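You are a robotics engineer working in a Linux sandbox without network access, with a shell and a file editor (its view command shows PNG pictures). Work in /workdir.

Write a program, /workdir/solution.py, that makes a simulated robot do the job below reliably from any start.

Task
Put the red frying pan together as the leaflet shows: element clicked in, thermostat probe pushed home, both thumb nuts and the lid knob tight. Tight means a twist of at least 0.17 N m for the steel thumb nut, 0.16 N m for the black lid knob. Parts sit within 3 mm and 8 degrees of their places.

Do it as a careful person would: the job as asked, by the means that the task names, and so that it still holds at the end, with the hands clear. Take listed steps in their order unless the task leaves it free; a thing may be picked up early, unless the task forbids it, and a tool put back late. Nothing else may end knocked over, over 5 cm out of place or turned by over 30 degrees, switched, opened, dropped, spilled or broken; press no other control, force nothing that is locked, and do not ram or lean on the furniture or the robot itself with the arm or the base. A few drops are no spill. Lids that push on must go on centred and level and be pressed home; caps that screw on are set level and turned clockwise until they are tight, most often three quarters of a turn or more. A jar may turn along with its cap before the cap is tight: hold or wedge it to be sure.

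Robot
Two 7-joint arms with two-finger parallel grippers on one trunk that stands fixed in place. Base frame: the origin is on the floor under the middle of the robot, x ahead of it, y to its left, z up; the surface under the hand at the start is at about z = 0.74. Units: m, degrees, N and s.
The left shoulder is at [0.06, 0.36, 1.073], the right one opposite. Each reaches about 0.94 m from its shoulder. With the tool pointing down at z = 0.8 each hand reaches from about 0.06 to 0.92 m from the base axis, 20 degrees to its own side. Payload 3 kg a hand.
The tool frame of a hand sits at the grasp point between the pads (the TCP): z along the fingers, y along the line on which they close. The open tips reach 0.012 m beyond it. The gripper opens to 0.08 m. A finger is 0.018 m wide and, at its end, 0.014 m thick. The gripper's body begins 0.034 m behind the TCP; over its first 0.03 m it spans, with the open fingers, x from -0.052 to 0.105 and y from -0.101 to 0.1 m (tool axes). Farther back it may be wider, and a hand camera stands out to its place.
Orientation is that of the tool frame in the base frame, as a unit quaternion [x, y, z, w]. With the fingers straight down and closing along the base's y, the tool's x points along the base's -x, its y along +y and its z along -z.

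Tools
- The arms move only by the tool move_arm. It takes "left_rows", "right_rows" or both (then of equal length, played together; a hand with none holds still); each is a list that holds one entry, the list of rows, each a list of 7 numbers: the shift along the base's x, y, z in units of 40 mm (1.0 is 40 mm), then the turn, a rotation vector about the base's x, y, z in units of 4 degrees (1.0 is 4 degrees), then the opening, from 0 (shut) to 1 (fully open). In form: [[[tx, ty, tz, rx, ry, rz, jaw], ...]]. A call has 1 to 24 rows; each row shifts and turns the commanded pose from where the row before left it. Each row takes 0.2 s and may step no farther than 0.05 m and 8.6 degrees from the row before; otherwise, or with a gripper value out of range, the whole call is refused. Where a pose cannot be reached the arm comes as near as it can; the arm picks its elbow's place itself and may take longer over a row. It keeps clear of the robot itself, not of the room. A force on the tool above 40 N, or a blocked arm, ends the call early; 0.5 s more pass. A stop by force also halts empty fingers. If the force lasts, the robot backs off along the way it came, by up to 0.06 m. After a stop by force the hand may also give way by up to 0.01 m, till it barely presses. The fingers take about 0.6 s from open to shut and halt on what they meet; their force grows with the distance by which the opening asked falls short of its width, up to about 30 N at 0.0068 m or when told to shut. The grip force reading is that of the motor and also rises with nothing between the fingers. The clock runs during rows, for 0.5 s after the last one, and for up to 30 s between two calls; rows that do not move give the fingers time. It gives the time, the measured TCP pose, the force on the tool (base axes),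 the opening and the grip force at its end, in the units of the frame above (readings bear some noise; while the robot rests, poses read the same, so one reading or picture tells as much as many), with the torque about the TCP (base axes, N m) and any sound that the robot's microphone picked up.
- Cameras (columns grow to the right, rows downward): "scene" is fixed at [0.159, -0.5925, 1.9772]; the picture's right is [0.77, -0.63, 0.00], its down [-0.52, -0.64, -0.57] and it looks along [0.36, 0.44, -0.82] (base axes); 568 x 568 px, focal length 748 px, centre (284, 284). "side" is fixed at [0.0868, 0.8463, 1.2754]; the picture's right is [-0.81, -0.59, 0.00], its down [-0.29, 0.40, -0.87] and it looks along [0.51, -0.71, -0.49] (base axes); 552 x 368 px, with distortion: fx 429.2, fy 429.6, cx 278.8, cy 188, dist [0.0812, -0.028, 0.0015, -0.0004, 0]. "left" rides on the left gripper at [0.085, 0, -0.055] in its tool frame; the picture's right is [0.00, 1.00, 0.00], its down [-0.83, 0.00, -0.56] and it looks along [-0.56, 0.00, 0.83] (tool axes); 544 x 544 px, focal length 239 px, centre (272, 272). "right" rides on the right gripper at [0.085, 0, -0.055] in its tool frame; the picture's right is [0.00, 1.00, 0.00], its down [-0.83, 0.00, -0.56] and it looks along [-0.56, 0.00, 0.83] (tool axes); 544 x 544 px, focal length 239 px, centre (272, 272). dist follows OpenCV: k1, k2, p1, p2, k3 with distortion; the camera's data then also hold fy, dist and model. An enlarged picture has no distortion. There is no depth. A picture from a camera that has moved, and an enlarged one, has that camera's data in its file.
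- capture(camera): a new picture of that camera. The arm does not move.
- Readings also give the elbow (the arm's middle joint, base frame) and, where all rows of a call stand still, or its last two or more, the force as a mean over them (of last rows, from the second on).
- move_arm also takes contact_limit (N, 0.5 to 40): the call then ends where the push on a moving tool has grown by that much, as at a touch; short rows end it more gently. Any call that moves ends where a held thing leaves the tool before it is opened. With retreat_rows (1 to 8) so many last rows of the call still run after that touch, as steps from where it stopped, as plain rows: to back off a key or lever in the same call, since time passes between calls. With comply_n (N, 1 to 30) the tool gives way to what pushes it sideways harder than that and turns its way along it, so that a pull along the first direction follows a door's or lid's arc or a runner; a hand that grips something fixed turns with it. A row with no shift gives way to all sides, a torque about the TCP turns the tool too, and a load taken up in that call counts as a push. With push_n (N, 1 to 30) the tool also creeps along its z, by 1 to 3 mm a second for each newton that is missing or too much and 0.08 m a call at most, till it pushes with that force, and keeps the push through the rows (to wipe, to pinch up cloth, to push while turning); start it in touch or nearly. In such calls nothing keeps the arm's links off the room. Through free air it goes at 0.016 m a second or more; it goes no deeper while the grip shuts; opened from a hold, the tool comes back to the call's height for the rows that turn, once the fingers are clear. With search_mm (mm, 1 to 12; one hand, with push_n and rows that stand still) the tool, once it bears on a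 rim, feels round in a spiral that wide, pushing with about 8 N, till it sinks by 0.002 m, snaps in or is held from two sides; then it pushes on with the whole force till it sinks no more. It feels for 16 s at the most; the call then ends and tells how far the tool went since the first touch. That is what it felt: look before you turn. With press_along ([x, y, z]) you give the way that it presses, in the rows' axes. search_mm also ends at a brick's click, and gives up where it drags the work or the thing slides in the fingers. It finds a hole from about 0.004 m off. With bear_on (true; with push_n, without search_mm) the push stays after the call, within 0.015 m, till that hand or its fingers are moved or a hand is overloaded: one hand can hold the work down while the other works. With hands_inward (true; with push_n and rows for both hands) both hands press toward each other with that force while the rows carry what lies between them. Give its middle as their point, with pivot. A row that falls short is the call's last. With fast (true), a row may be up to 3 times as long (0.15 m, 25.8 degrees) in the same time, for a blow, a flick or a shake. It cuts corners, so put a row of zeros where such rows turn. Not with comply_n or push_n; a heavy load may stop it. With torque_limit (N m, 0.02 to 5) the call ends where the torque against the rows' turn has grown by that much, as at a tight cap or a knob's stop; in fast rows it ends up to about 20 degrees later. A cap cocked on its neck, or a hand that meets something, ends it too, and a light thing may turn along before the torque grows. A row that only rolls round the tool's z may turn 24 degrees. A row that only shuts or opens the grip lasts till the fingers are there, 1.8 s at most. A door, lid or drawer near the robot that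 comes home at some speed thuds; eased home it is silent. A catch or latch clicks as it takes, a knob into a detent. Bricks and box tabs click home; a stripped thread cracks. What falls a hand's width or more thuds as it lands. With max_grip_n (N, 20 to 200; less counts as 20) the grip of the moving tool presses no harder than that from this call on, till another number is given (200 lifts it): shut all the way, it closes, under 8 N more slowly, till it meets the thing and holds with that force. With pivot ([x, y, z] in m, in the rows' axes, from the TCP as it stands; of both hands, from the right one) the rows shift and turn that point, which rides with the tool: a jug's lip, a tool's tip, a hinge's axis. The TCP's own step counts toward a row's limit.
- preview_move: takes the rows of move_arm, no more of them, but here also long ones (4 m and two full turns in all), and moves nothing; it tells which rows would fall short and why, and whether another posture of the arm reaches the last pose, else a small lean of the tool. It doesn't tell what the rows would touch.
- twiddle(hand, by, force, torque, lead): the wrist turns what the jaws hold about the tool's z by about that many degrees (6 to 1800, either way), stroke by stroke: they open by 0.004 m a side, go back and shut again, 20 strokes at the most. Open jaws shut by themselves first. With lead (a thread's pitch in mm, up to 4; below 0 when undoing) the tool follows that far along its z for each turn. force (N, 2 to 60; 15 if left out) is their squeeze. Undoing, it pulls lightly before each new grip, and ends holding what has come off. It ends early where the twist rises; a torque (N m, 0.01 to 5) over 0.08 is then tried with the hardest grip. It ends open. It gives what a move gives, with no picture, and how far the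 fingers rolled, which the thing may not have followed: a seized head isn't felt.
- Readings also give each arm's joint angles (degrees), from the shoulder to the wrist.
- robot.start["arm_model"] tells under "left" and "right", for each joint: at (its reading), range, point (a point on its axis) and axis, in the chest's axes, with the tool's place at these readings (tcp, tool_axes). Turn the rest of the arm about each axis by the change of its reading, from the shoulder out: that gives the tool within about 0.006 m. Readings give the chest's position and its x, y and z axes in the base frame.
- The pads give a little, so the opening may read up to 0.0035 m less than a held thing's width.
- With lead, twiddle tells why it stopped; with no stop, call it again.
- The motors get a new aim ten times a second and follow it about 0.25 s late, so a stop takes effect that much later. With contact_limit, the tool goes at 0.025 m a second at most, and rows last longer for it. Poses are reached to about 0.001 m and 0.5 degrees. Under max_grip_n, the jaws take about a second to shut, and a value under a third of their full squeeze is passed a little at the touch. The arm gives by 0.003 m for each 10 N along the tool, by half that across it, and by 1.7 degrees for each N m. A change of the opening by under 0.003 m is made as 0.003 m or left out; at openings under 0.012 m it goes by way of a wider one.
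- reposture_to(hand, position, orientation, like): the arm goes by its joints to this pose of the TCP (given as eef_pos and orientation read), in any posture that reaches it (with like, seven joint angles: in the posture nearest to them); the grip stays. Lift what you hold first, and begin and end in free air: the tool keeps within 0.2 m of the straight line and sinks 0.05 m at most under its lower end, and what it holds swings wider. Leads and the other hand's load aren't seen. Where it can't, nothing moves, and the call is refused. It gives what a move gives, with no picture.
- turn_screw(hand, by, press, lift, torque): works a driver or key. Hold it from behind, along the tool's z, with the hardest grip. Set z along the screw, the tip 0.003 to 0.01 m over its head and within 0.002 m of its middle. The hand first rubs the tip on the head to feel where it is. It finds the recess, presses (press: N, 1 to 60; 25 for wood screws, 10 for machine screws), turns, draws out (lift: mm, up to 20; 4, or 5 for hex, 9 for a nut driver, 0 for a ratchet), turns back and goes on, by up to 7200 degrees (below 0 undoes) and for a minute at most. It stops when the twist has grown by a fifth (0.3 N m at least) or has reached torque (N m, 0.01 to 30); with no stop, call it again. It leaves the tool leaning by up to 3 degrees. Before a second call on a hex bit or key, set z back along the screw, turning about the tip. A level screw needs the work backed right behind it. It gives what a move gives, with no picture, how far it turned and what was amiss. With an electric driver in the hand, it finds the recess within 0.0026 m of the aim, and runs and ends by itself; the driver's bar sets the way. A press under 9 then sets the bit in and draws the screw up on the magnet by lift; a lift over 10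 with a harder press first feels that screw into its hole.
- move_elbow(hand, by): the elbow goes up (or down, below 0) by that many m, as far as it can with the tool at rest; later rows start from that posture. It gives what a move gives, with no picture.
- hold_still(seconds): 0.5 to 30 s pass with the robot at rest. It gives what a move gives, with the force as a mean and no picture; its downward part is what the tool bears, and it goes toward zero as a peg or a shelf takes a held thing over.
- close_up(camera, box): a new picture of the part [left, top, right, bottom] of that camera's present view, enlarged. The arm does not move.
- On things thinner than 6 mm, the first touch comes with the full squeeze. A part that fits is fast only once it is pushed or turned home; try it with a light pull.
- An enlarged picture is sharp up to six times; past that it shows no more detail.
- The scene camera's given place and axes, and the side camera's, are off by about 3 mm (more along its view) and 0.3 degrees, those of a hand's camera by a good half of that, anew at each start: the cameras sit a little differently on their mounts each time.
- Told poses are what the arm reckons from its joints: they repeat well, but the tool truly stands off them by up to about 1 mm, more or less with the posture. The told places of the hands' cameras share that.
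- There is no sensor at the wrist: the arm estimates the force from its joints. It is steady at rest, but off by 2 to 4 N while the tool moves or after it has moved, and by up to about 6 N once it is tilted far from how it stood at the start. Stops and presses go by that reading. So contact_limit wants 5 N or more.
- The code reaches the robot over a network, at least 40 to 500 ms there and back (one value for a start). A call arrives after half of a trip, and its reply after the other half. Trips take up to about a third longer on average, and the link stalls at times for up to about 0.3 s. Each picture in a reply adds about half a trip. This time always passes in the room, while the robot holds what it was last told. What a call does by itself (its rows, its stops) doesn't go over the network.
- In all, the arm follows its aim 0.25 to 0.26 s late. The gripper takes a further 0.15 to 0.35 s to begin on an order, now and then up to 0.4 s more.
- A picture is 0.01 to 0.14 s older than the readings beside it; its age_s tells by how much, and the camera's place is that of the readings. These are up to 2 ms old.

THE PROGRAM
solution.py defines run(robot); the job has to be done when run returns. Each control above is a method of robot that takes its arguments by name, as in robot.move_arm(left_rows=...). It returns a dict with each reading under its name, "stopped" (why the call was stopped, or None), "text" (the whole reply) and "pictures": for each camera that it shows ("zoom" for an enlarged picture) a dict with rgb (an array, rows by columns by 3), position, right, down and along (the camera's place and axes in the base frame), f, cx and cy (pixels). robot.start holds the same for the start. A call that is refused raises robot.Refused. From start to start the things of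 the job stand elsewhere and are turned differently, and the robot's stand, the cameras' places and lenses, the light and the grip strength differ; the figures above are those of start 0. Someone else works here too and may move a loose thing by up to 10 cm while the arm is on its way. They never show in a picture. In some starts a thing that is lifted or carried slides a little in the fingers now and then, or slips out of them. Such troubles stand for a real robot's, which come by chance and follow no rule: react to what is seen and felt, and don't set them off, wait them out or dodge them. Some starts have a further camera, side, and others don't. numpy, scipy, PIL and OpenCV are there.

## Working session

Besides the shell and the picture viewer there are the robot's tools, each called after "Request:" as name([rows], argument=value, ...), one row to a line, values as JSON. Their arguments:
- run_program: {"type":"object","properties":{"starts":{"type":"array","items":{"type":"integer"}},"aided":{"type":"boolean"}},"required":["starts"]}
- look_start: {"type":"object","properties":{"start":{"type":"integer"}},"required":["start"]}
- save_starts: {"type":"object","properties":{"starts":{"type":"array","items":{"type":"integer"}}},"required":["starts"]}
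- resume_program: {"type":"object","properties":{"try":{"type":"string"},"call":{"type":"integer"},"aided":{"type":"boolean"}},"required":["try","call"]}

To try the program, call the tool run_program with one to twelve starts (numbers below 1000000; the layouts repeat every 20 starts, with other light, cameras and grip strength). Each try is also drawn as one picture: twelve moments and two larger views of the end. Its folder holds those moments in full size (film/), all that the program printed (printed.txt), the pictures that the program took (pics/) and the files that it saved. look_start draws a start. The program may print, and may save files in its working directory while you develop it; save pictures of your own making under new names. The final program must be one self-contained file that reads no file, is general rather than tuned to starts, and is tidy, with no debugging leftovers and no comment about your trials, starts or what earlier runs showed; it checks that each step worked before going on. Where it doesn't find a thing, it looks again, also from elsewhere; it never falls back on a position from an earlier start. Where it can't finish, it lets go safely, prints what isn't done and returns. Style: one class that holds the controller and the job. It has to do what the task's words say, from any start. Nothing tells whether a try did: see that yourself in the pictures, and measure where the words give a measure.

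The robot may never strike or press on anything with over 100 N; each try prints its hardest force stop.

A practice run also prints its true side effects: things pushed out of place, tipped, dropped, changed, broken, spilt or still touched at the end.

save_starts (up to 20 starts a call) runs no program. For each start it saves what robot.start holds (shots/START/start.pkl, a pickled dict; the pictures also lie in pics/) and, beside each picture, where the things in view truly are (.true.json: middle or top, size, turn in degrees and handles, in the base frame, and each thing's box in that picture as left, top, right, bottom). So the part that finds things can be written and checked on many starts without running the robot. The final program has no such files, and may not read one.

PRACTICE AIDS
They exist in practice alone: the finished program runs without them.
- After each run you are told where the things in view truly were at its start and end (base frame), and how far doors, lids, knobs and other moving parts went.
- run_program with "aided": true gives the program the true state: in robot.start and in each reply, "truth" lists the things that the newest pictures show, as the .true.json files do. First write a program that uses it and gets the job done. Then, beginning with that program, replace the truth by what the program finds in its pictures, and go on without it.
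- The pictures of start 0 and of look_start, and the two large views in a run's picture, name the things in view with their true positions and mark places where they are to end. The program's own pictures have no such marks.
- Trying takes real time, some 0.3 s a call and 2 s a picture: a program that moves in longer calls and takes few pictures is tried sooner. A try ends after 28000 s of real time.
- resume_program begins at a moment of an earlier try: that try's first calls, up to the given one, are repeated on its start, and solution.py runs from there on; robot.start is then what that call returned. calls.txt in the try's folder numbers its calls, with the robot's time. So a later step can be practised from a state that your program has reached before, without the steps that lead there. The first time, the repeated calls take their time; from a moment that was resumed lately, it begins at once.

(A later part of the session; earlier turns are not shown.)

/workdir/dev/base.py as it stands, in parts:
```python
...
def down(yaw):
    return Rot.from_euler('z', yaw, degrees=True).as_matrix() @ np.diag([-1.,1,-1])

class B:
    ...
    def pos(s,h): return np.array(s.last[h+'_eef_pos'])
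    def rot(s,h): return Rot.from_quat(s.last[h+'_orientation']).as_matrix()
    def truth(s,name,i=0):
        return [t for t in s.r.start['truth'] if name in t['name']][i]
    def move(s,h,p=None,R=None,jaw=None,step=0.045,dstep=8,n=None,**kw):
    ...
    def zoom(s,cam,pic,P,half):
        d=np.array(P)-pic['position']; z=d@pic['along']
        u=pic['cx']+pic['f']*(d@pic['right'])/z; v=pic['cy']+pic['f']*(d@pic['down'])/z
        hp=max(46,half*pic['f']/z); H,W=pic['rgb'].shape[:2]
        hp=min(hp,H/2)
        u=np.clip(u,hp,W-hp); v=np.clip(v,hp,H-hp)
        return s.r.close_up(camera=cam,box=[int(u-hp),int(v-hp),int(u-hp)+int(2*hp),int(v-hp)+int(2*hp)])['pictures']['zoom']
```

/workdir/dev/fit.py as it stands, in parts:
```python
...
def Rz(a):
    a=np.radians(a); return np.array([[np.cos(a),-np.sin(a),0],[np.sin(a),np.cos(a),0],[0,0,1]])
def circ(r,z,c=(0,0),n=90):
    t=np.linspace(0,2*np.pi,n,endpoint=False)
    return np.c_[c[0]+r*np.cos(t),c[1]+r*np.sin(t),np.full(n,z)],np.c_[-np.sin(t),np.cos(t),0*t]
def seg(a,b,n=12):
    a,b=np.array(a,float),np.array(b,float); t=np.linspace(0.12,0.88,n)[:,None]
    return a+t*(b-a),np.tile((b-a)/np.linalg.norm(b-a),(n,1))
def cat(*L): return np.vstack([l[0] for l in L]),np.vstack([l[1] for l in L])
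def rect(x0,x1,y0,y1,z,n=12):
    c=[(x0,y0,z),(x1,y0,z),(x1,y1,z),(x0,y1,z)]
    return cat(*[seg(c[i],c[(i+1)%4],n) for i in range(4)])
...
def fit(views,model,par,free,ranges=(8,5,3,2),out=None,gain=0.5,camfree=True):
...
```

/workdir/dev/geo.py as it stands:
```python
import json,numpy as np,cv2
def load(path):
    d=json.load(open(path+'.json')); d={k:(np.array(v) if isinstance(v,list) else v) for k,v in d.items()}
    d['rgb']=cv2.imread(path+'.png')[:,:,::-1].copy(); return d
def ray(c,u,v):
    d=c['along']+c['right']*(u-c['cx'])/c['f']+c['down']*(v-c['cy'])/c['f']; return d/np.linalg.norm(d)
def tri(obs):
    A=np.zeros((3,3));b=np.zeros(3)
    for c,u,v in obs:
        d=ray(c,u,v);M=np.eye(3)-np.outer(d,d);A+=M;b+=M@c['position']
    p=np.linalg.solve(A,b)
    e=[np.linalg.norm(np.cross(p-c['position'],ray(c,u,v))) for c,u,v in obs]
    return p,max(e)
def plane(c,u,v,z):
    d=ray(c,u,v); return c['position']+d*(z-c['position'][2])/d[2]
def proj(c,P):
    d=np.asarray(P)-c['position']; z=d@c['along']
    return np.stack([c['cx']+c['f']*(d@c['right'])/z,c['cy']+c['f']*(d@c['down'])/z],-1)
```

View /tmp/a.png

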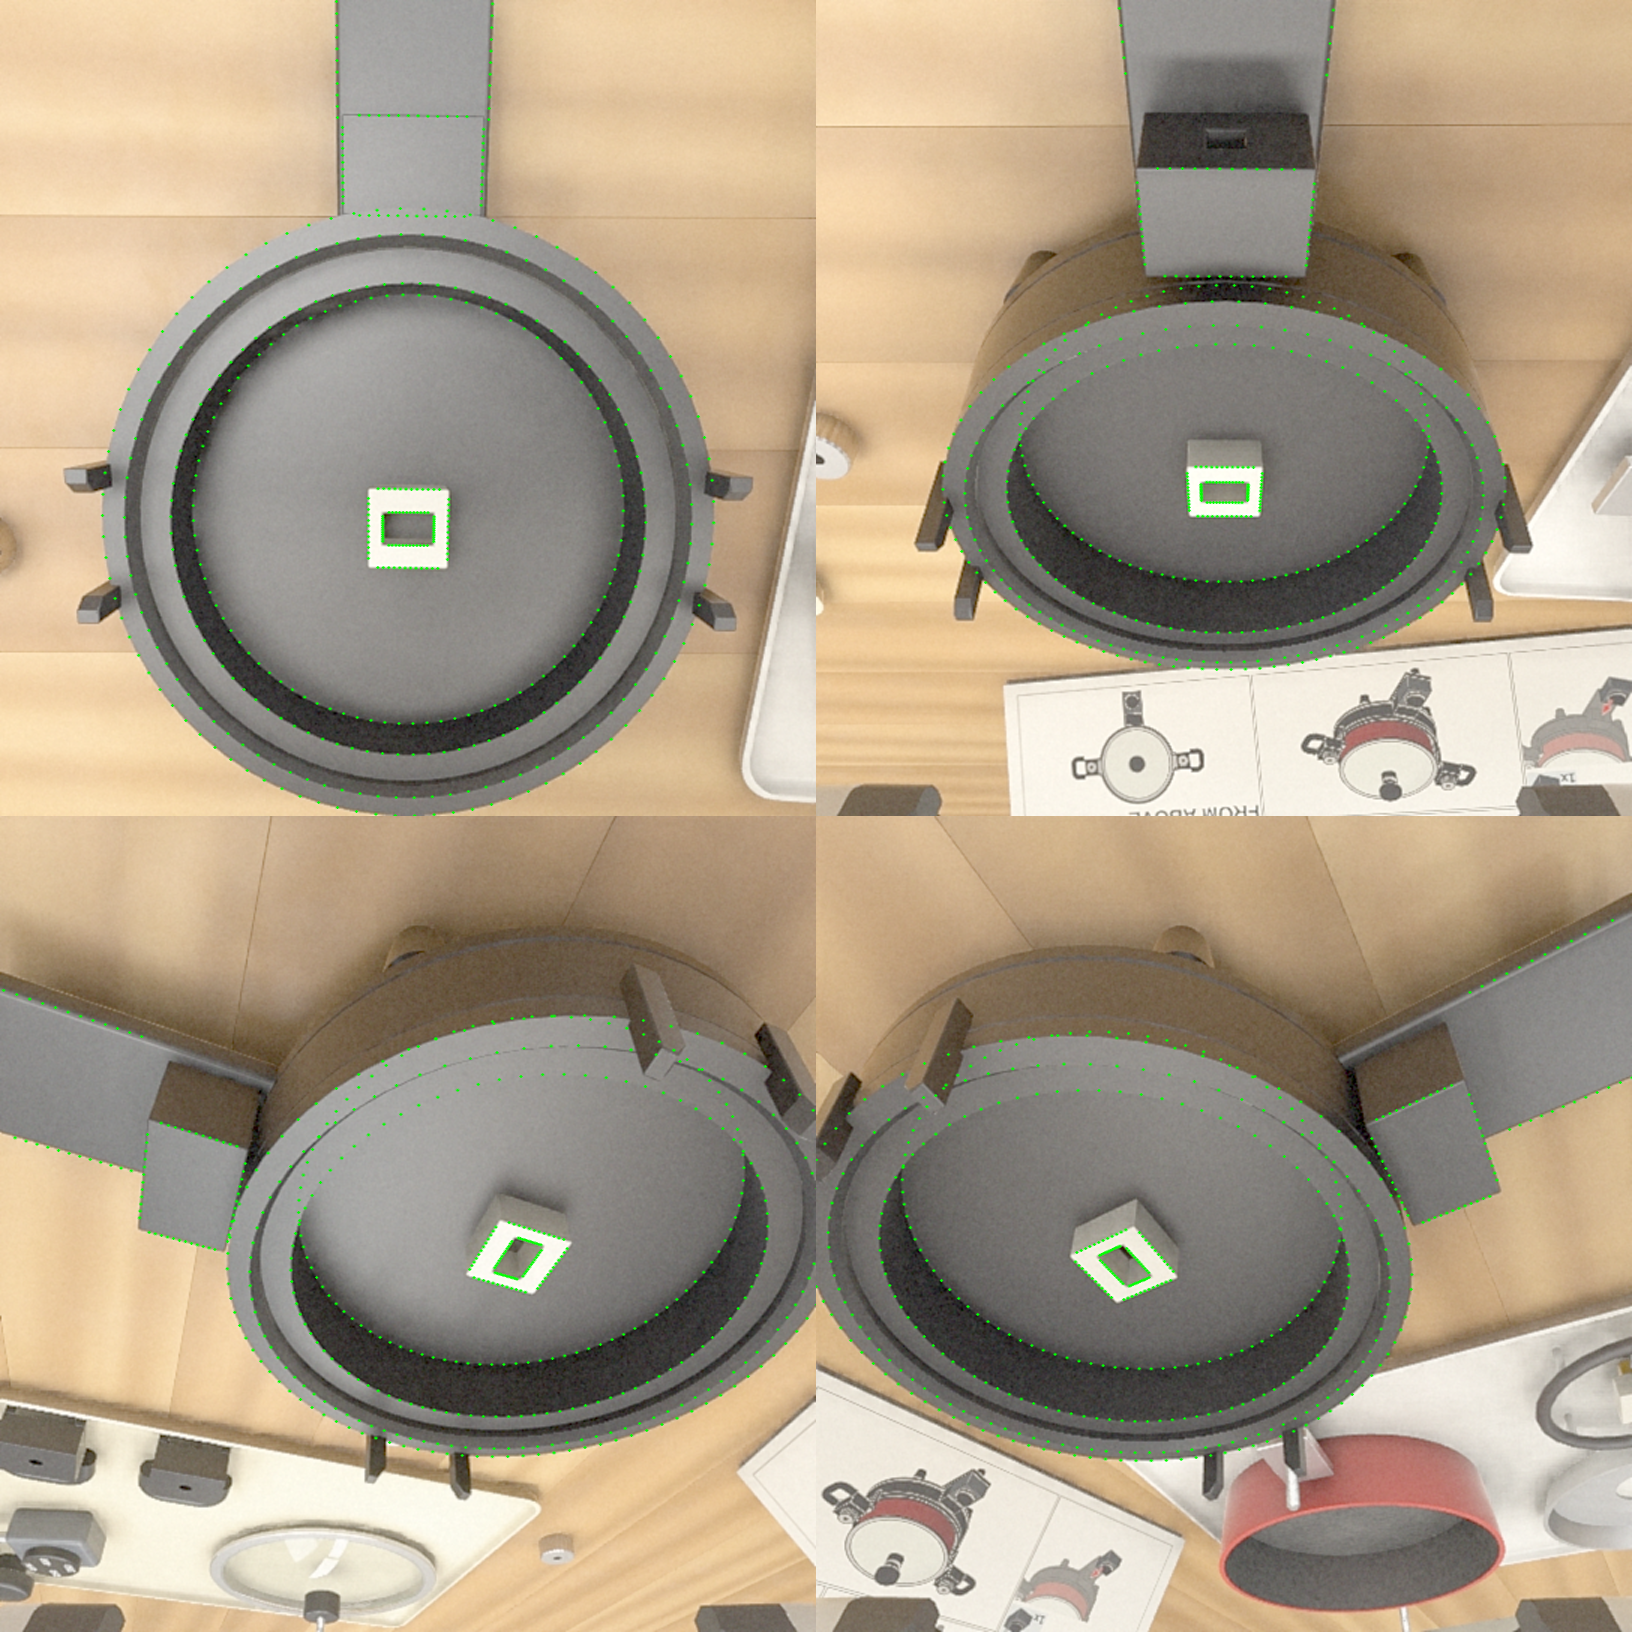

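```bash
cd /workdir; cat > /tmp/t.py <<'E'
import sys; sys.path.insert(0,'/workdir/dev')
from fit import *
np.set_printoptions(precision=1,suppress=True)
D='/workdir/runs/004_start9/pics/'
V=lambda *n:[load(D+f'{k:03d}_zoom') for k in n]
c=V(8)[0]; R=Rz(-90.56); o=np.array([562.21+0.48,76.06+0.16,740])/1000
for u,v in [(1205,129),(1246,129),(1205,149),(1247,149),(1210,135),(1242,147),(1146,113),(1308,114)]:
    d=R.T@ray(c,(u-816)/1.5,v/1.5); p=R.T@(c['position']-o); print((p+d*(-0.1176-p[1])/d[1])*1000)
def el(p): return cat(rect(-p['sx'],p['sx'],-p['sy'],p['sy'],p['sz']))
p=dict(x=416,y=287,z=744,yaw=-95,sx=13,sy=10,sz=23)
fit(V(18,22,25),el,p,[k for k in p if k!='z'],ranges=(12,10,8,5,3,2))
def el2(p): return cat(seg((-13,-10,p['b']),(13,-10,p['b'])),seg((-p['w'],-p['t'],0),(p['w'],-p['t'],0)))
def refl(p): return cat(circ(p['r1'],p['z1']),circ(p['r2'],p['z1']),circ(p['r3'],p['z3']),circ(p['r4'],p['z3']))
p=dict(x=419,y=420,z=744,yaw=-95,r1=66.5,z1=17,r2=63.5,r3=57,z3=3,r4=19)
fit(V(29,32),refl,p,[k for k in p if k not in('z','yaw')],ranges=(10,8,5,3,2),out='/tmp/a.png',gain=1)
def pan(p): return cat(circ(p['r1'],p['z1']),circ(p['r2'],p['z1']),circ(p['r3'],p['z3']),rect(90,p['lx'],-p['ly'],p['ly'],p['lz']),rect(-p['lx'],-90,-p['ly'],p['ly'],p['lz']),circ(2.7,p['sz'],(p['sx'],0),12),circ(2.7,p['sz'],(-p['sx'],0),12))
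p=dict(x=588,y=351,z=744,yaw=-95,r1=86.5,z1=48,r2=83.5,r3=80,z3=4,lx=125,ly=15,lz=26,sx=112,sz=56)
fit(V(36,39,43),pan,p,[k for k in p if k not in('z',)],ranges=(10,8,5,3,2),out='/tmp/b.png',gain=0.8)
def han(p): return cat(rect(p['x0'],p['x1'],-p['w'],p['w'],p['h']),circ(p['r'],p['h'],(0,0),20))
p=dict(x=477,y=-160,z=744,yaw=-91,x0=-16,x1=16,w=20,h=24.5,r=4)
fit(V(48,51,55,59),han,p,[k for k in p if k not in('z',)],ranges=(14,10,8,5,3,2))
def lid(p): return cat(circ(p['r1'],p['z1']),circ(p['r2'],p['z2']),circ(p['r3'],p['z3']),circ(p['r4'],p['z4'],n=16))
p=dict(x=594,y=-306,z=744,yaw=-91,r1=87.5,z1=10,r2=78,z2=10,r3=14,z3=38,r4=2.6,z4=52)
fit(V(88,91),lid,p,[k for k in p if k not in('z','yaw')],ranges=(10,8,5,3,2),out='/tmp/c.png',gain=0.8)
def nut(p): return cat(circ(p['r1'],p['z1']),circ(p['r2'],p['z1']))
p=dict(x=576,y=-86,z=740,yaw=-91,r1=11.5,z1=14.5,r2=3.3)
fit(V(81,84),nut,p,[k for k in p if k not in('z','yaw')],ranges=(14,10,8,5,3,2))
def pr(p): return cat(circ(p['r1'],p['z1']))
p=dict(x=392+12.4,y=-289+3.3,z=744,yaw=105,r1=17,z1=34)
fit(V(62,66,70),pr,p,[k for k in p if k not in('z','yaw')],ranges=(14,10,8,5,3,2))
E
python3 /tmp/t.py; python3 -c "
import cv2,numpy as np
a=np.vstack([cv2.imread('/tmp/a.png'),cv2.imread('/tmp/c.png')]); b=cv2.imread('/tmp/b.png')
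cv2.imwrite('/tmp/a.png',cv2.resize(np.hstack([a,b]),None,fx=0.55,fy=0.55,interpolation=cv2.INTER_AREA))"
```

```text
[   5.3 -117.6   34.2]
[  -4.4 -117.6   34. ]
[   5.1 -117.6   44.1]
[  -4.5 -117.6   44. ]
[   4.1 -117.6   37.2]
[  -3.3 -117.6   43. ]
[  19.8 -117.6   25.9]
[ -19.6 -117.6   25.8]
{'x': 415.95, 'y': 287.04, 'yaw': -94.55, 'sx': 12.77, 'sy': 9.75, 'sz': 21.86} med 0.23
[[-0.06, 0.04, 2.49], [-0.07, -0.0, 0.11], [0.25, -0.04, -0.34]]
{'x': 418.32, 'y': 420.15, 'r1': 65.83, 'z1': 16.97, 'r2': 62.72, 'r3': 57.07, 'z3': 2.99, 'r4': 19.43} med 0.02
[[-0.08, -0.03, 0.18], [0.08, 0.03, -0.18]]
{'x': 588.23, 'y': 350.83, 'yaw': -94.66, 'r1': 83.28, 'z1': 43.5, 'r2': 83.28, 'r3': 78.8, 'z3': 2.58, 'lx': 125.47, 'ly': 13.49, 'lz': 23.94, 'sx': 112.58, 'sz': 53.85} med 0.24
[[-1.01, 1.49, 3.63], [0.38, -0.39, 0.1], [-0.06, 0.08, -0.13]]
{'x': 477.24, 'y': -159.89, 'yaw': -91.07, 'x0': -16.0, 'x1': 16.31, 'w': 20.15, 'h': 25.23, 'r': 3.83} med 0.21
[[0.29, -0.02, -0.03], [0.01, 0.13, -0.04], [-0.74, -0.04, 0.32], [-0.06, -1.22, -1.13]]
{'x': 594.83, 'y': -305.37, 'r1': 87.57, 'z1': 11.07, 'r2': 78.12, 'z2': 11.07, 'r3': 14.13, 'z3': 40.32, 'r4': 2.17, 'z4': 49.62} med 0.13
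[[0.03, 0.1, -1.43], [-0.03, -0.1, 0.04]]
{'x': 576.06, 'y': -85.79, 'r1': 11.74, 'z1': 14.47, 'r2': 3.34} med 0.01
[[0.06, 0.11, -0.11], [-0.06, -0.11, 0.57]]
{'x': 404.29, 'y': -285.52, 'r1': 17.22, 'z1': 38.45} med 0.29
[[0.95, 0.12, -0.01], [-7.38, -0.36, 1.91], [-0.06, 0.02, -2.84]]
```

View /tmp/a.png

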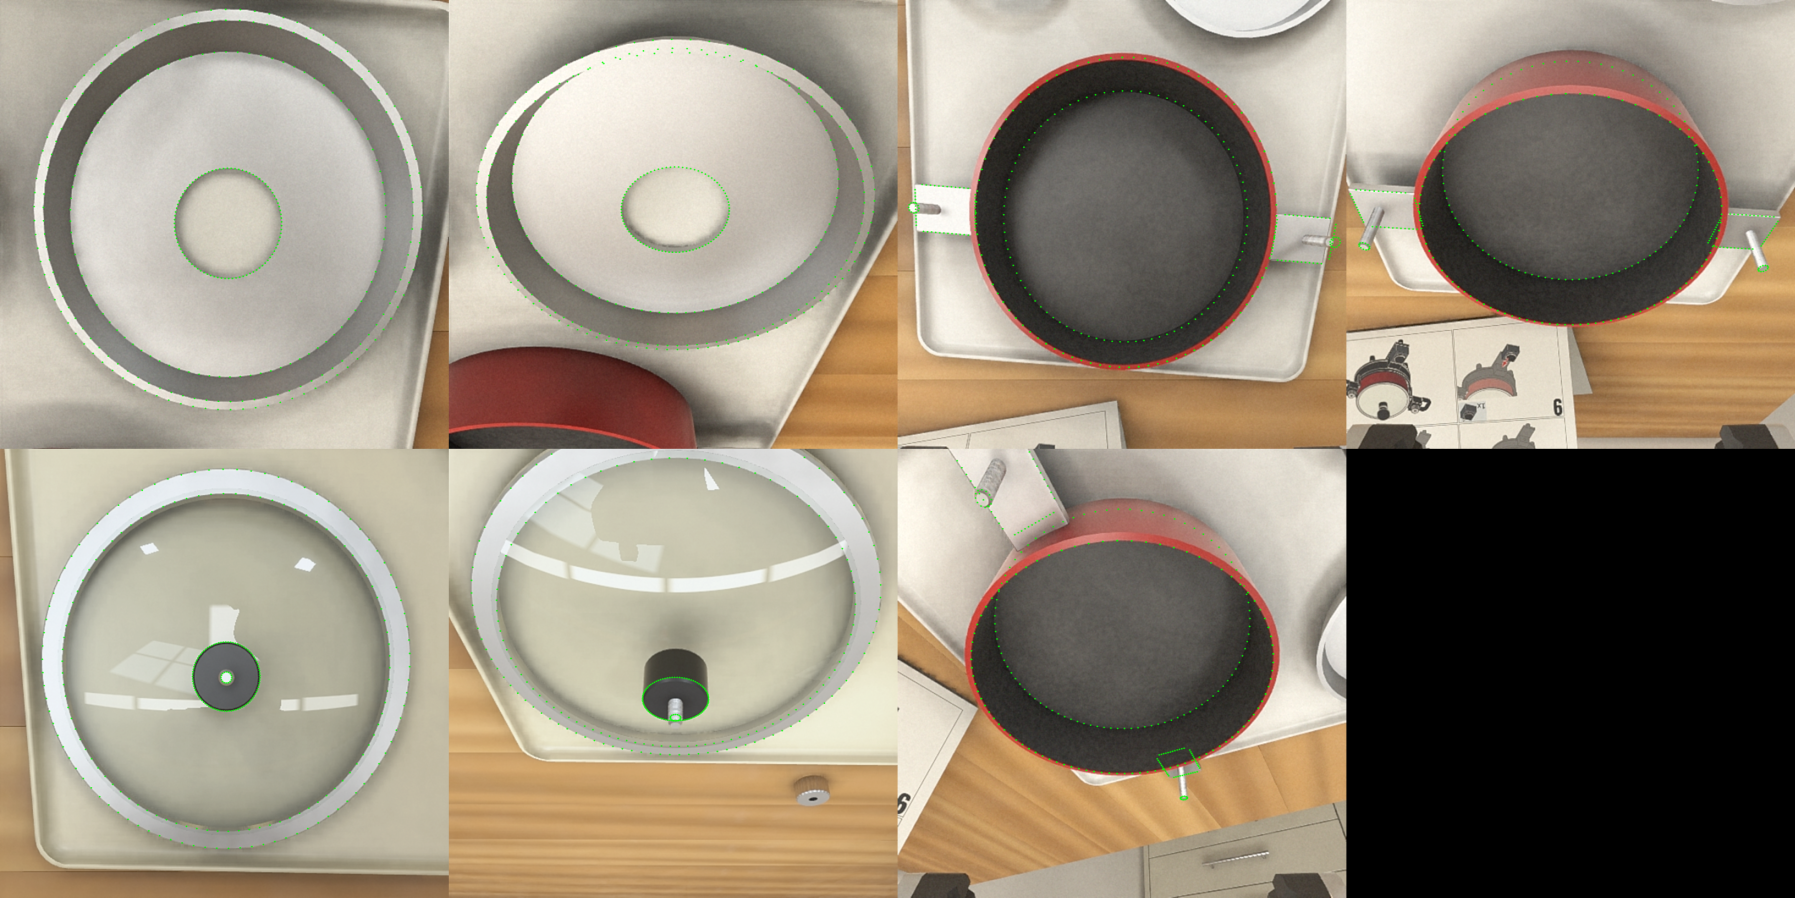

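```bash
cd /workdir; cat dev/base.py > solution.py; cat >> solution.py <<'E'
def run(robot):
    b=B(robot); S=b.truth('stand'); a=np.radians(S['yaw'])
    c=np.array(S['centre'][:2]+[0.783])+0.0375*np.array([-np.sin(a),np.cos(a),0])
    data={}
    for h,sg in(('left',1),('right',-1)):
        o='right' if h=='left' else 'left'
        b.move(o,[0.42,-sg*0.42,1.08],down(0))
        b.move(h,[0.5,sg*0.25,1.0],down(0))
        L=[]
        def snap(tag,box=None):
            pic=robot.capture(camera=h)['pictures'][h] if box is None else None
            z=b.zoom(h,pic,c,0.03) if box is None else robot.close_up(camera=h,box=box)['pictures']['zoom']
            L.append(dict(tag=tag,pic=z,pos=b.pos(h),rot=b.rot(h),w=b.last[h+'_grip_width']))
        b.move(h,c+[0.0,0,0.13],down(0))
        snap('f',[105,325,205,425]); snap('f',[339,325,439,425])
        for yaw in (-sg*150,-sg*90,0,sg*80):
            b.move(h,c+[0,0,0.13],down(yaw)); snap('s')
            print(h,b.last[h+'_joint angles'])
        for yaw,off,z in((0,0.085,0.08),(0,0.085,0.17),(0,0.0,0.06),(-sg*120,0.085,0.08)):
            R=down(yaw); b.move(h,c+[0,0,z]-R[:,0]*off,R); snap('s')
        b.move(h,[0.45,sg*0.3,1.0],down(0))
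        data[h]=L
    pickle.dump(data,open('cal.pkl','wb'))
E
```

```text
(no output)
```

Request:
run_program(starts=[5,17,11,12], aided=true)

```text
start 5: the program ran to its end; ended at 65 s after 60 calls; force stops 0; side effects: none; picture: runs/005_start5/film.png
truly, at the start (base frame, m): frying pan stand middle [0.45, 0.102, 0.783], turned -100.0 degrees; reflector dish middle [0.378, 0.479, 0.752], turned -91.0 degrees; red pan middle [0.551, 0.419, 0.772], turned -91.0 degrees; side handle middle [0.419, -0.137, 0.755], turned -89.0 degrees; side handle middle [0.341, -0.138, 0.755], turned -89.0 degrees; round glass lid middle [0.54, -0.26, 0.77], turned -89.0 degrees; grey thermostat probe middle [0.343, -0.24, 0.761], turned 164.0 degrees; heating element middle [0.384, 0.345, 0.755], turned -91.0 degrees; steel thumb nut middle [0.61, -0.059, 0.747], turned 92.0 degrees; steel thumb nut middle [0.439, -0.047, 0.747], turned 142.0 degrees; black lid knob middle [0.311, -0.324, 0.759], turned 94.0 degrees; frying pan leaflet middle [0.787, 0.08, 0.873], turned -94.0 degrees; white enamel tray middle [0.475, 0.421, 0.746], turned -91.0 degrees; cream enamel tray middle [0.464, -0.222, 0.746], turned -89.0 degrees
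truly, at the end (base frame, m): frying pan stand middle [0.45, 0.102, 0.783], turned -100.0 degrees; reflector dish middle [0.378, 0.479, 0.752], turned -91.0 degrees; red pan middle [0.551, 0.419, 0.772], turned -91.0 degrees; side handle middle [0.419, -0.137, 0.755], turned -89.0 degrees; side handle middle [0.341, -0.138, 0.755], turned -89.0 degrees; round glass lid middle [0.54, -0.26, 0.77], turned -89.0 degrees; grey thermostat probe middle [0.343, -0.24, 0.761], turned 164.0 degrees; heating element middle [0.384, 0.345, 0.755], turned -91.0 degrees; steel thumb nut middle [0.61, -0.059, 0.747], turned 92.0 degrees; steel thumb nut middle [0.439, -0.047, 0.747], turned 142.0 degrees; black lid knob middle [0.311, -0.324, 0.759], turned 94.0 degrees; cream enamel tray middle [0.464, -0.222, 0.746], turned -89.0 degrees; white enamel tray middle [0.475, 0.421, 0.746], turned -91.0 degrees
left [9.8, 7.3, 22.0, 136.2, -4.2, 37.3, -114.8]
left [14.0, 6.5, 17.6, 136.8, -3.6, 36.7, -55.8]
left [20.1, 6.7, 11.6, 136.5, -2.2, 37.0, 33.4]
left [25.4, 6.6, 6.3, 136.4, -1.5, 37.1, 113.1]
right [6.0, 32.2, 44.6, 109.0, -28.8, 50.7, -85.5]
right [15.7, 28.2, 33.6, 109.7, -20.5, 48.1, -29.6]
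right [30.1, 25.1, 18.0, 110.1, -10.3, 46.5, 53.7]
right [66.5, 25.5, -21.2, 109.7, 12.4, 47.0, 118.7]

start 17: the program ran to its end; ended at 66 s after 60 calls; force stops 0; side effects: none; picture: runs/005_start17/film.png
truly, at the start (base frame, m): frying pan stand middle [0.451, 0.089, 0.783], turned -84.0 degrees; reflector dish middle [0.366, 0.472, 0.752], turned -88.0 degrees; red pan middle [0.541, 0.421, 0.772], turned -88.0 degrees; side handle middle [0.436, -0.129, 0.755], turned -90.0 degrees; side handle middle [0.358, -0.129, 0.755], turned -90.0 degrees; round glass lid middle [0.555, -0.253, 0.77], turned -90.0 degrees; grey thermostat probe middle [0.39, -0.23, 0.761], turned -90.0 degrees; heating element middle [0.378, 0.339, 0.755], turned -88.0 degrees; steel thumb nut middle [0.6, -0.117, 0.751], turned -90.0 degrees; steel thumb nut middle [0.463, -0.052, 0.747], turned 37.0 degrees; black lid knob middle [0.355, -0.292, 0.759], turned 124.0 degrees; cream enamel tray middle [0.48, -0.215, 0.746], turned -90.0 degrees; frying pan leaflet middle [0.784, 0.168, 0.873], turned -90.0 degrees; white enamel tray middle [0.465, 0.419, 0.746], turned -88.0 degrees
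truly, at the end (base frame, m): frying pan stand middle [0.451, 0.089, 0.783], turned -84.0 degrees; reflector dish middle [0.366, 0.472, 0.752], turned -88.0 degrees; red pan middle [0.541, 0.421, 0.772], turned -88.0 degrees; side handle middle [0.436, -0.129, 0.755], turned -90.0 degrees; side handle middle [0.358, -0.129, 0.755], turned -90.0 degrees; round glass lid middle [0.555, -0.253, 0.77], turned -90.0 degrees; grey thermostat probe middle [0.39, -0.23, 0.761], turned -90.0 degrees; heating element middle [0.378, 0.339, 0.755], turned -88.0 degrees; steel thumb nut middle [0.6, -0.117, 0.751], turned -90.0 degrees; steel thumb nut middle [0.463, -0.052, 0.747], turned 37.0 degrees; black lid knob middle [0.355, -0.292, 0.759], turned 124.0 degrees; cream enamel tray middle [0.48, -0.215, 0.746], turned -90.0 degrees; white enamel tray middle [0.465, 0.419, 0.746], turned -88.0 degrees
left [5.7, 7.7, 26.1, 136.0, -5.9, 37.3, -114.3]
left [10.5, 7.4, 21.2, 136.0, -4.4, 37.3, -54.8]
left [17.4, 7.1, 14.4, 136.1, -2.8, 37.0, 34.1]
left [23.2, 7.0, 8.6, 135.9, -1.7, 37.5, 113.2]
right [4.5, 33.4, 46.4, 108.6, -30.9, 51.5, -83.7]
right [13.3, 28.9, 35.9, 109.8, -21.9, 48.2, -29.3]
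right [28.1, 25.3, 19.8, 110.2, -11.6, 46.5, 54.4]
right [65.3, 24.9, -20.0, 110.6, 12.1, 46.1, 118.7]

start 11: the program ran to its end; ended at 63 s after 60 calls; force stops 0; side effects: none; picture: runs/005_start11/film.png
truly, at the start (base frame, m): frying pan stand middle [0.492, 0.058, 0.783], turned -88.0 degrees; reflector dish middle [0.371, 0.451, 0.752], turned -95.0 degrees; red pan middle [0.539, 0.38, 0.772], turned -95.0 degrees; side handle middle [0.421, -0.174, 0.755], turned -90.0 degrees; side handle middle [0.343, -0.174, 0.755], turned -90.0 degrees; round glass lid middle [0.54, -0.298, 0.77], turned -90.0 degrees; grey thermostat probe middle [0.356, -0.272, 0.761], turned -114.0 degrees; heating element middle [0.367, 0.318, 0.755], turned -95.0 degrees; steel thumb nut middle [0.603, -0.109, 0.747], turned -15.0 degrees; steel thumb nut middle [0.512, -0.076, 0.747], turned -177.0 degrees; black lid knob middle [0.318, -0.407, 0.755], turned 158.0 degrees; frying pan leaflet middle [0.784, 0.055, 0.873], turned -84.0 degrees; cream enamel tray middle [0.465, -0.26, 0.746], turned -90.0 degrees; white enamel tray middle [0.463, 0.387, 0.746], turned -95.0 degrees
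truly, at the end (base frame, m): frying pan stand middle [0.492, 0.058, 0.783], turned -88.0 degrees; reflector dish middle [0.371, 0.451, 0.752], turned -95.0 degrees; red pan middle [0.539, 0.38, 0.772], turned -95.0 degrees; side handle middle [0.421, -0.174, 0.755], turned -90.0 degrees; side handle middle [0.343, -0.174, 0.755], turned -90.0 degrees; round glass lid middle [0.54, -0.298, 0.77], turned -90.0 degrees; grey thermostat probe middle [0.356, -0.272, 0.761], turned -114.0 degrees; heating element middle [0.367, 0.318, 0.755], turned -95.0 degrees; steel thumb nut middle [0.603, -0.109, 0.747], turned -15.0 degrees; steel thumb nut middle [0.512, -0.076, 0.747], turned -177.0 degrees; black lid knob middle [0.318, -0.407, 0.755], turned 158.0 degrees; cream enamel tray middle [0.465, -0.26, 0.746], turned -90.0 degrees; white enamel tray middle [0.463, 0.387, 0.746], turned -95.0 degrees
left [-0.4, 17.2, 33.4, 124.8, -14.0, 41.6, -108.1]
left [8.2, 15.5, 24.6, 125.4, -9.9, 40.7, -50.1]
left [19.6, 14.6, 13.0, 125.5, -4.4, 40.4, 35.5]
left [29.7, 14.3, 3.0, 125.3, -1.1, 40.5, 113.6]
right [1.1, 33.3, 44.9, 107.7, -29.8, 51.6, -89.2]
right [10.2, 29.4, 34.2, 108.3, -20.8, 48.9, -34.8]
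right [25.0, 25.9, 18.0, 108.8, -11.1, 47.0, 48.9]
right [49.2, 24.8, -7.9, 109.3, 4.6, 46.1, 118.9]

start 12: the program ran to its end; ended at 66 s after 60 calls; force stops 0; side effects: none; picture: runs/005_start12/film.png
truly, at the start (base frame, m): frying pan stand middle [0.492, -0.01, 0.783], turned -84.0 degrees; reflector dish middle [0.383, 0.412, 0.752], turned -91.0 degrees; red pan middle [0.556, 0.352, 0.772], turned -91.0 degrees; side handle middle [0.421, -0.224, 0.755], turned -90.0 degrees; side handle middle [0.333, -0.219, 0.755], turned 85.0 degrees; round glass lid middle [0.54, -0.348, 0.77], turned -90.0 degrees; grey thermostat probe middle [0.353, -0.324, 0.761], turned -68.0 degrees; heating element middle [0.388, 0.279, 0.755], turned -91.0 degrees; steel thumb nut middle [0.585, -0.212, 0.751], turned -90.0 degrees; steel thumb nut middle [0.528, -0.219, 0.751], turned 86.0 degrees; black lid knob middle [0.326, -0.398, 0.759], turned -11.0 degrees; cream enamel tray middle [0.465, -0.31, 0.746], turned -90.0 degrees; white enamel tray middle [0.48, 0.354, 0.746], turned -91.0 degrees
truly, at the end (base frame, m): frying pan stand middle [0.492, -0.01, 0.783], turned -84.0 degrees; reflector dish middle [0.383, 0.412, 0.752], turned -91.0 degrees; red pan middle [0.556, 0.352, 0.772], turned -91.0 degrees; side handle middle [0.421, -0.224, 0.755], turned -90.0 degrees; side handle middle [0.333, -0.219, 0.755], turned 85.0 degrees; round glass lid middle [0.54, -0.348, 0.77], turned -90.0 degrees; grey thermostat probe middle [0.353, -0.324, 0.761], turned -68.0 degrees; heating element middle [0.388, 0.279, 0.755], turned -91.0 degrees; steel thumb nut middle [0.585, -0.212, 0.751], turned -90.0 degrees; steel thumb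 nut middle [0.528, -0.219, 0.751], turned 86.0 degrees; black lid knob middle [0.326, -0.398, 0.759], turned -11.0 degrees; cream enamel tray middle [0.465, -0.31, 0.746], turned -90.0 degrees; white enamel tray middle [0.48, 0.354, 0.746], turned -91.0 degrees; frying pan leaflet middle [0.788, -0.058, 0.873], turned -95.0 degrees
left [14.7, 21.6, 24.2, 116.7, -12.6, 44.3, -103.8]
left [23.1, 20.4, 15.3, 116.9, -7.8, 43.7, -46.7]
left [35.4, 19.6, 2.7, 117.0, -1.8, 43.5, 39.1]
left [48.2, 19.9, -10.6, 117.1, 5.2, 43.3, 114.4]
right [-2.3, 24.5, 41.0, 117.8, -22.5, 45.7, -97.6]
right [7.0, 21.4, 30.9, 118.4, -15.5, 44.0, -42.4]
right [21.1, 19.5, 16.5, 118.5, -8.3, 43.1, 42.7]
right [32.4, 18.5, 4.7, 119.0, -2.3, 42.3, 118.7]
```

```bash
cd /workdir; ls runs/005_start5 runs/005_start5/pics | head -30; cat > /tmp/t.py <<'E'
import pickle,cv2,numpy as np
rows=[]
for s in (5,17,11):
    d=pickle.load(open(f'/workdir/runs/005_start{s}/cal.pkl','rb'))
    rows.append(np.hstack([(255*(d[h][i]['pic']['rgb'][:,:,::-1]/255.)**0.7).astype(np.uint8) for h,i in (('left',0),('left',1),('right',0))]))
    print({k:v for k,v in d['left'][0]['pic'].items() if k!='rgb'},d['left'][0]['pos'],d['left'][0]['w'])
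cv2.imwrite('/tmp/a.png',np.vstack(rows[:2]))
E
python3 /tmp/t.py
```

```text
runs/005_start5:
cal.pkl
calls.txt
film
film.png
pics
printed.txt
solution.py

runs/005_start5/pics:
000_left.json
000_left.png
000_right.json
000_right.png
000_scene.json
000_scene.png
000_side.json
000_side.png
004_zoom.json
004_zoom.png
005_zoom.json
005_zoom.png
008_left.json
008_left.png
009_zoom.json
009_zoom.png
011_left.json
011_left.png
012_zoom.json
012_zoom.png
{'position': array([0.4028, 0.0971, 0.9681]), 'right': array([-1.e-04,  1.e+00,  0.e+00]), 'down': array([8.280e-01, 1.000e-04, 5.608e-01]), 'along': array([ 5.608e-01,  1.000e-04, -8.280e-01]), 'f': 1302.1, 'cx': 908.5, 'cy': -288.3, 'age_s': 0.039} [0.4873 0.0966 0.9134] 0.0801
{'position': array([0.403 , 0.0927, 0.9674]), 'right': array([-0.001 ,  1.    ,  0.0033]), 'down': array([ 0.8276, -0.001 ,  0.5613]), 'along': array([ 0.5613,  0.0033, -0.8276]), 'f': 1302.1, 'cx': 908.5, 'cy': -288.3, 'age_s': 0.051} [0.4883 0.0932 0.9125] 0.08
{'position': array([0.4459, 0.0583, 0.9674]), 'right': array([-0.0015,  1.    ,  0.0031]), 'down': array([ 8.280e-01, -5.000e-04,  5.608e-01]), 'along': array([ 0.5608,  0.0034, -0.828 ]), 'f': 1302.1, 'cx': 908.5, 'cy': -288.3, 'age_s': 0.081} [0.5303 0.0585 0.9128] 0.08
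```

View /tmp/a.png

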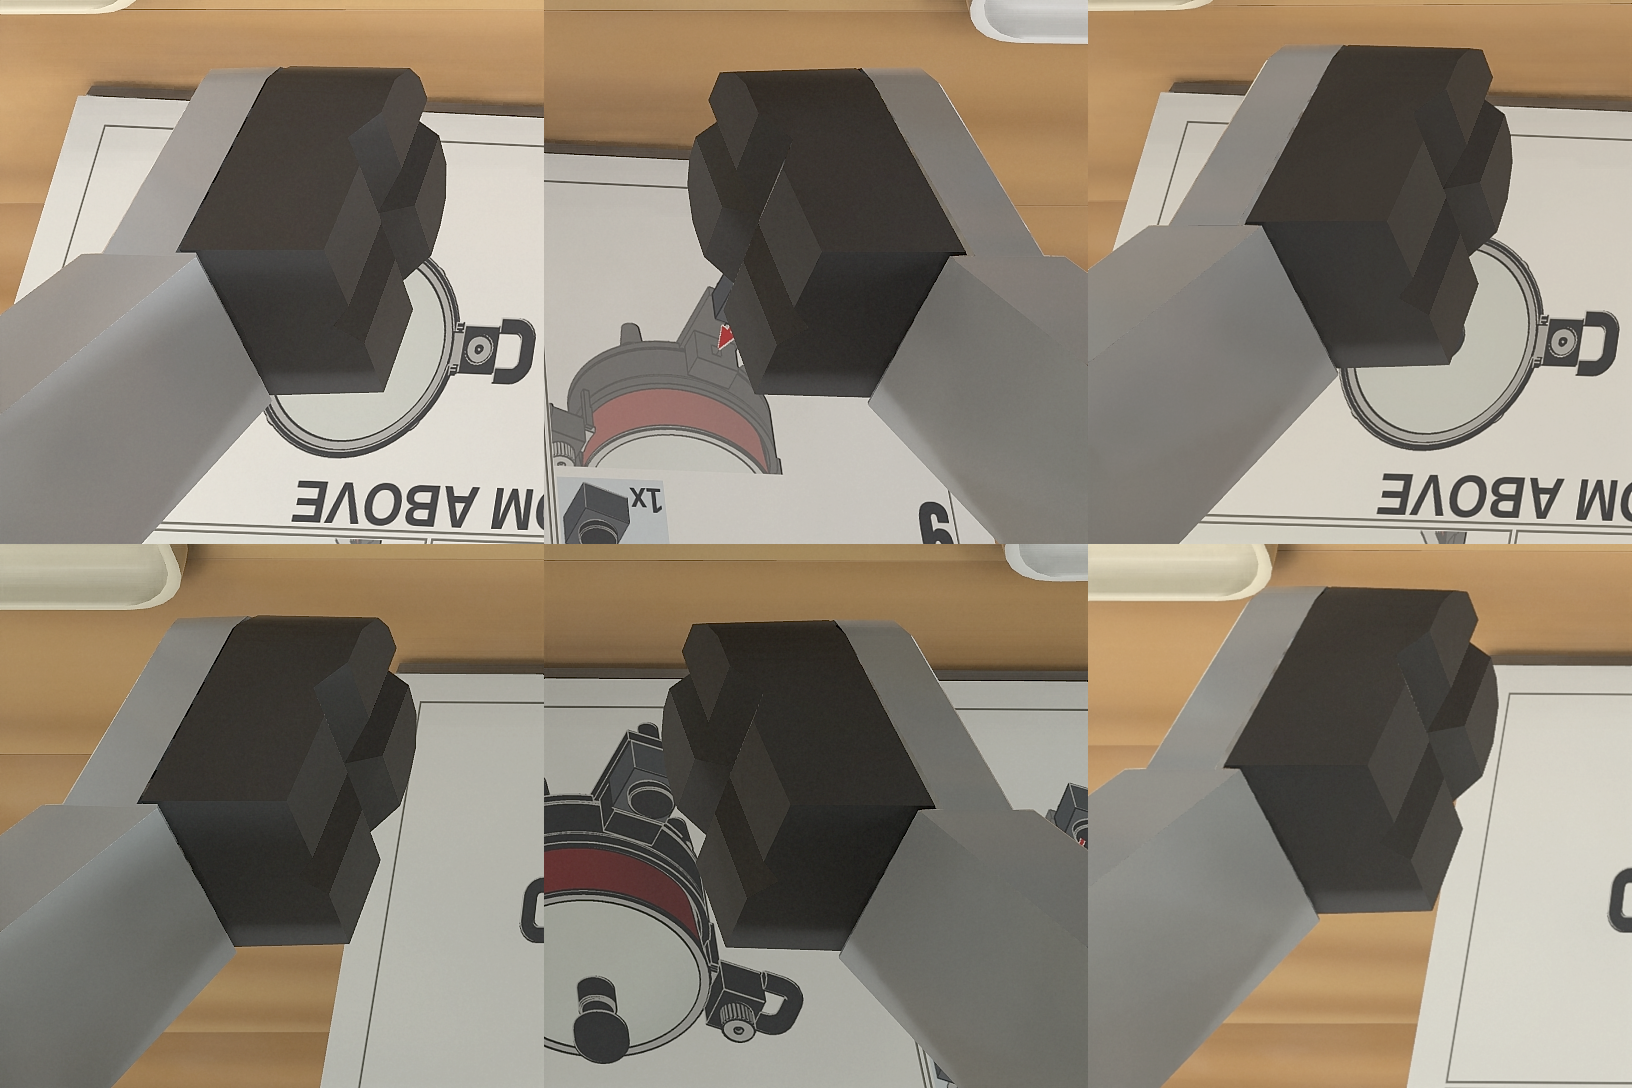

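```bash
cd /workdir; cat > dev/cal.py <<'E'
import sys; sys.path.insert(0,'/workdir/dev')
from fit import *
import pickle,json
from scipy.spatial.transform import Rotation as Rot
np.set_printoptions(precision=2,suppress=True,linewidth=150)
def corners(rgb):
    g=rgb.astype(np.float32).mean(2); g=cv2.GaussianBlur(g,(0,0),1)
    m=((g>0.8*np.percentile(g[150:400,150:400],90))).astype(np.uint8)
    cs,hi=cv2.findContours(m,cv2.RETR_CCOMP,cv2.CHAIN_APPROX_NONE)
    c=max([c for c,h in zip(cs,hi[0]) if h[2]>=0 and cv2.pointPolygonTest(c,(272,272),True)>-60],key=cv2.contourArea)
    q=cv2.approxPolyDP(cv2.convexHull(c),15,True)[:,0].astype(float); assert len(q)==4,len(q)
    L=[]
    for i in range(4):
        a,b=q[i],q[(i+1)%4]; t=(b-a)/np.linalg.norm(b-a); n=np.array([t[1],-t[0]])
        P=a+np.linspace(.15,.85,40)[:,None]*(b-a); s=np.arange(-7,7.01,.1)
        S=P[:,None]+s[None,:,None]*n; pr=map_coordinates(g,[S[...,1],S[...,0]],order=3)
        d=abs(pr[:,10:]-pr[:,:-10]); E=P+s[5:-5][d.argmax(1)][:,None]*n
        vx,vy,x0,y0=cv2.fitLine(E.astype(np.float32),cv2.DIST_HUBER,0,.01,.01).ravel(); L.append(np.array([vy,-vx,vx*y0-vy*x0],float))
    C=np.array([np.cross(L[i-1],L[i]) for i in range(4)]); return C[:,:2]/C[:,2:]+0.5
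out={}
for s in (5,17,11,12):
    d=pickle.load(open(f'/workdir/runs/005_start{s}/cal.pkl','rb'))
    S=[t for t in json.load(open(f'/workdir/shots/{s}/pics/000_scene.true.json'))['things'] if 'stand' in t['name']][0]
    c=np.array(S['centre'])+Rz(S['yaw'])@[0,.0375,0]
    for h in d:
        V=[v for v in d[h] if v['tag']=='s']; Q=[]
        K=np.array([[1,1,0],[1,-1,0],[-1,-1,0],[-1,1,0]])*0.013
        for v in V:
            q=corners(v['pic']['rgb']); p=proj(v['pic'],c+K@Rz(S['yaw']).T); p+=q.mean(0)-p.mean(0)
            Q.append(np.array([q[np.linalg.norm(q-x,axis=1).argmin()] for x in p]))
        def cam(v,x):
            k=dict(v['pic']); A=np.array([k['right'],k['down'],k['along']]).T
            k['position']=k['position']+A@x[:3]/1000; A=A@Rot.from_rotvec(x[3:6],degrees=True).as_matrix()
            k['right'],k['down'],k['along']=A.T; return k
        def res(x):
            P=c+x[6:9]/1000+K@Rz(S['yaw']+x[9]).T*(1+x[10]/100); o=x[11:].reshape(-1,3)
            return np.concatenate([(proj(cam(v,x),P+oo/1000)-q).ravel()/0.3 for v,q,oo in zip(V,Q,o)]+[o.ravel()/0.15,x[:3]/2,x[3:6]/0.2,[x[10]/0.5]])
        r=least_squares(res,np.zeros(11+3*len(V))); x=r.x; sd=np.sqrt(np.diag(np.linalg.inv(r.jac.T@r.jac)))
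        print(s,h,'cam',x[:6],'sock',x[6:11],'sd',sd[:6],'o',abs(x[11:]).max().round(2),'px',(r.fun[:64].std()*.3).round(2))
        out[s,h]=x[:6]
pickle.dump(out,open('/workdir/dev/calout.pkl','wb'))
E
python3 dev/cal.py
```

```text
5 left cam [-1.58 -0.47 -0.19 -0.   -0.16 -0.03] sock [ 1.13  0.19 -0.69 -0.25 -0.45] sd [0.2  1.12 1.64 0.05 0.06 0.07] o 0.2 px 0.13
5 right cam [ 0.46 -0.12 -0.55  0.04  0.11  0.04] sock [ 1.01 -0.87 -1.45 -0.3  -0.31] sd [0.2  1.12 1.64 0.05 0.06 0.07] o 0.23 px 0.17
17 left cam [ 0.35 -0.45 -0.36  0.07  0.02 -0.17] sock [ 0.76  0.38  0.07  0.21 -0.31] sd [0.2  1.11 1.64 0.05 0.06 0.07] o 0.27 px 0.15
17 right cam [ 1.04  0.46  1.22  0.18  0.05 -0.22] sock [ 1.16 -0.09 -1.87  0.28 -0.37] sd [0.2  1.12 1.63 0.05 0.06 0.07] o 0.25 px 0.31
11 left cam [ 1.11  0.33 -0.11 -0.14 -0.1  -0.24] sock [ 1.97  0.32 -0.53  0.45 -0.11] sd [0.2  1.13 1.64 0.05 0.06 0.07] o 0.33 px 0.2
11 right cam [ 1.64 -0.76 -0.59  0.03  0.04 -0.11] sock [ 1.47 -0.23  2.4   0.39 -0.14] sd [0.2  1.11 1.63 0.05 0.06 0.07] o 0.21 px 0.24
12 left cam [-0.01 -1.18 -1.   -0.03  0.04 -0.03] sock [ 1.07  1.12 -0.6   0.08 -0.18] sd [0.2  1.12 1.65 0.05 0.06 0.07] o 0.26 px 0.2
12 right cam [-0.18  1.98  1.18 -0.07 -0.36 -0.19] sock [ 1.39  0.17  2.99  0.08 -0.27] sd [0.19 1.12 1.65 0.05 0.06 0.07] o 0.3 px 0.71
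```

```bash
cd /workdir; cat > dev/cal2.py <<'E'
import sys; sys.path.insert(0,'/workdir/dev')
from fit import *
import pickle,json
from scipy.spatial.transform import Rotation as Rot
np.set_printoptions(precision=2,suppress=True,linewidth=150)
# nominal camera in the tool frame
AL=np.array([-0.5622,0,0.827]); AL/=np.linalg.norm(AL); RI=np.array([0,1.,0]); DN=np.cross(AL,RI); C0=np.array([85,0,-55.])
def cam(pic,x):
    A=np.array([RI,DN,AL]).T; k=dict(pic); k['position']=C0+A@x[:3]
    A=A@Rot.from_rotvec(x[3:6],degrees=True).as_matrix(); k['right'],k['down'],k['along']=A.T; return k
cal=pickle.load(open('/workdir/dev/calout.pkl','rb'))
d=pickle.load(open('/workdir/runs/005_start5/cal.pkl','rb'))
v=d['left'][0]; print(v['rot'].T@np.array([v['pic'][k] for k in('right','down','along')]).T, v['rot'].T@(v['pic']['position']-v['pos']))
k=cam(v['pic'],cal[5,'left'])
def bp(u,w,ax,val):
    r=ray(k,u,w); return k['position']+r*(val-k['position'][ax])/r[ax]
for p in[(280,68),(178,251),(197,254),(410,68),(322,250)]: print(p,bp(*p,0,9))
for p in[(270,393),(384,391)]: print(p,bp(*p,0,-9))
E
python3 dev/cal2.py
```

```text
[[ 0.   -0.83 -0.56]
 [ 1.    0.    0.  ]
 [ 0.   -0.56  0.83]] [ 0.08  0.   -0.05]
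(280, 68) [  9.   -48.68  10.34]
(178, 251) [  9.   -49.25  -4.74]
(197, 254) [  9.   -47.92  -4.96]
(410, 68) [  9.   -38.99  10.35]
(322, 250) [  9.   -39.92  -4.66]
(270, 393) [ -9.   -48.41  -4.38]
(384, 391) [ -9.   -40.13  -4.21]
```

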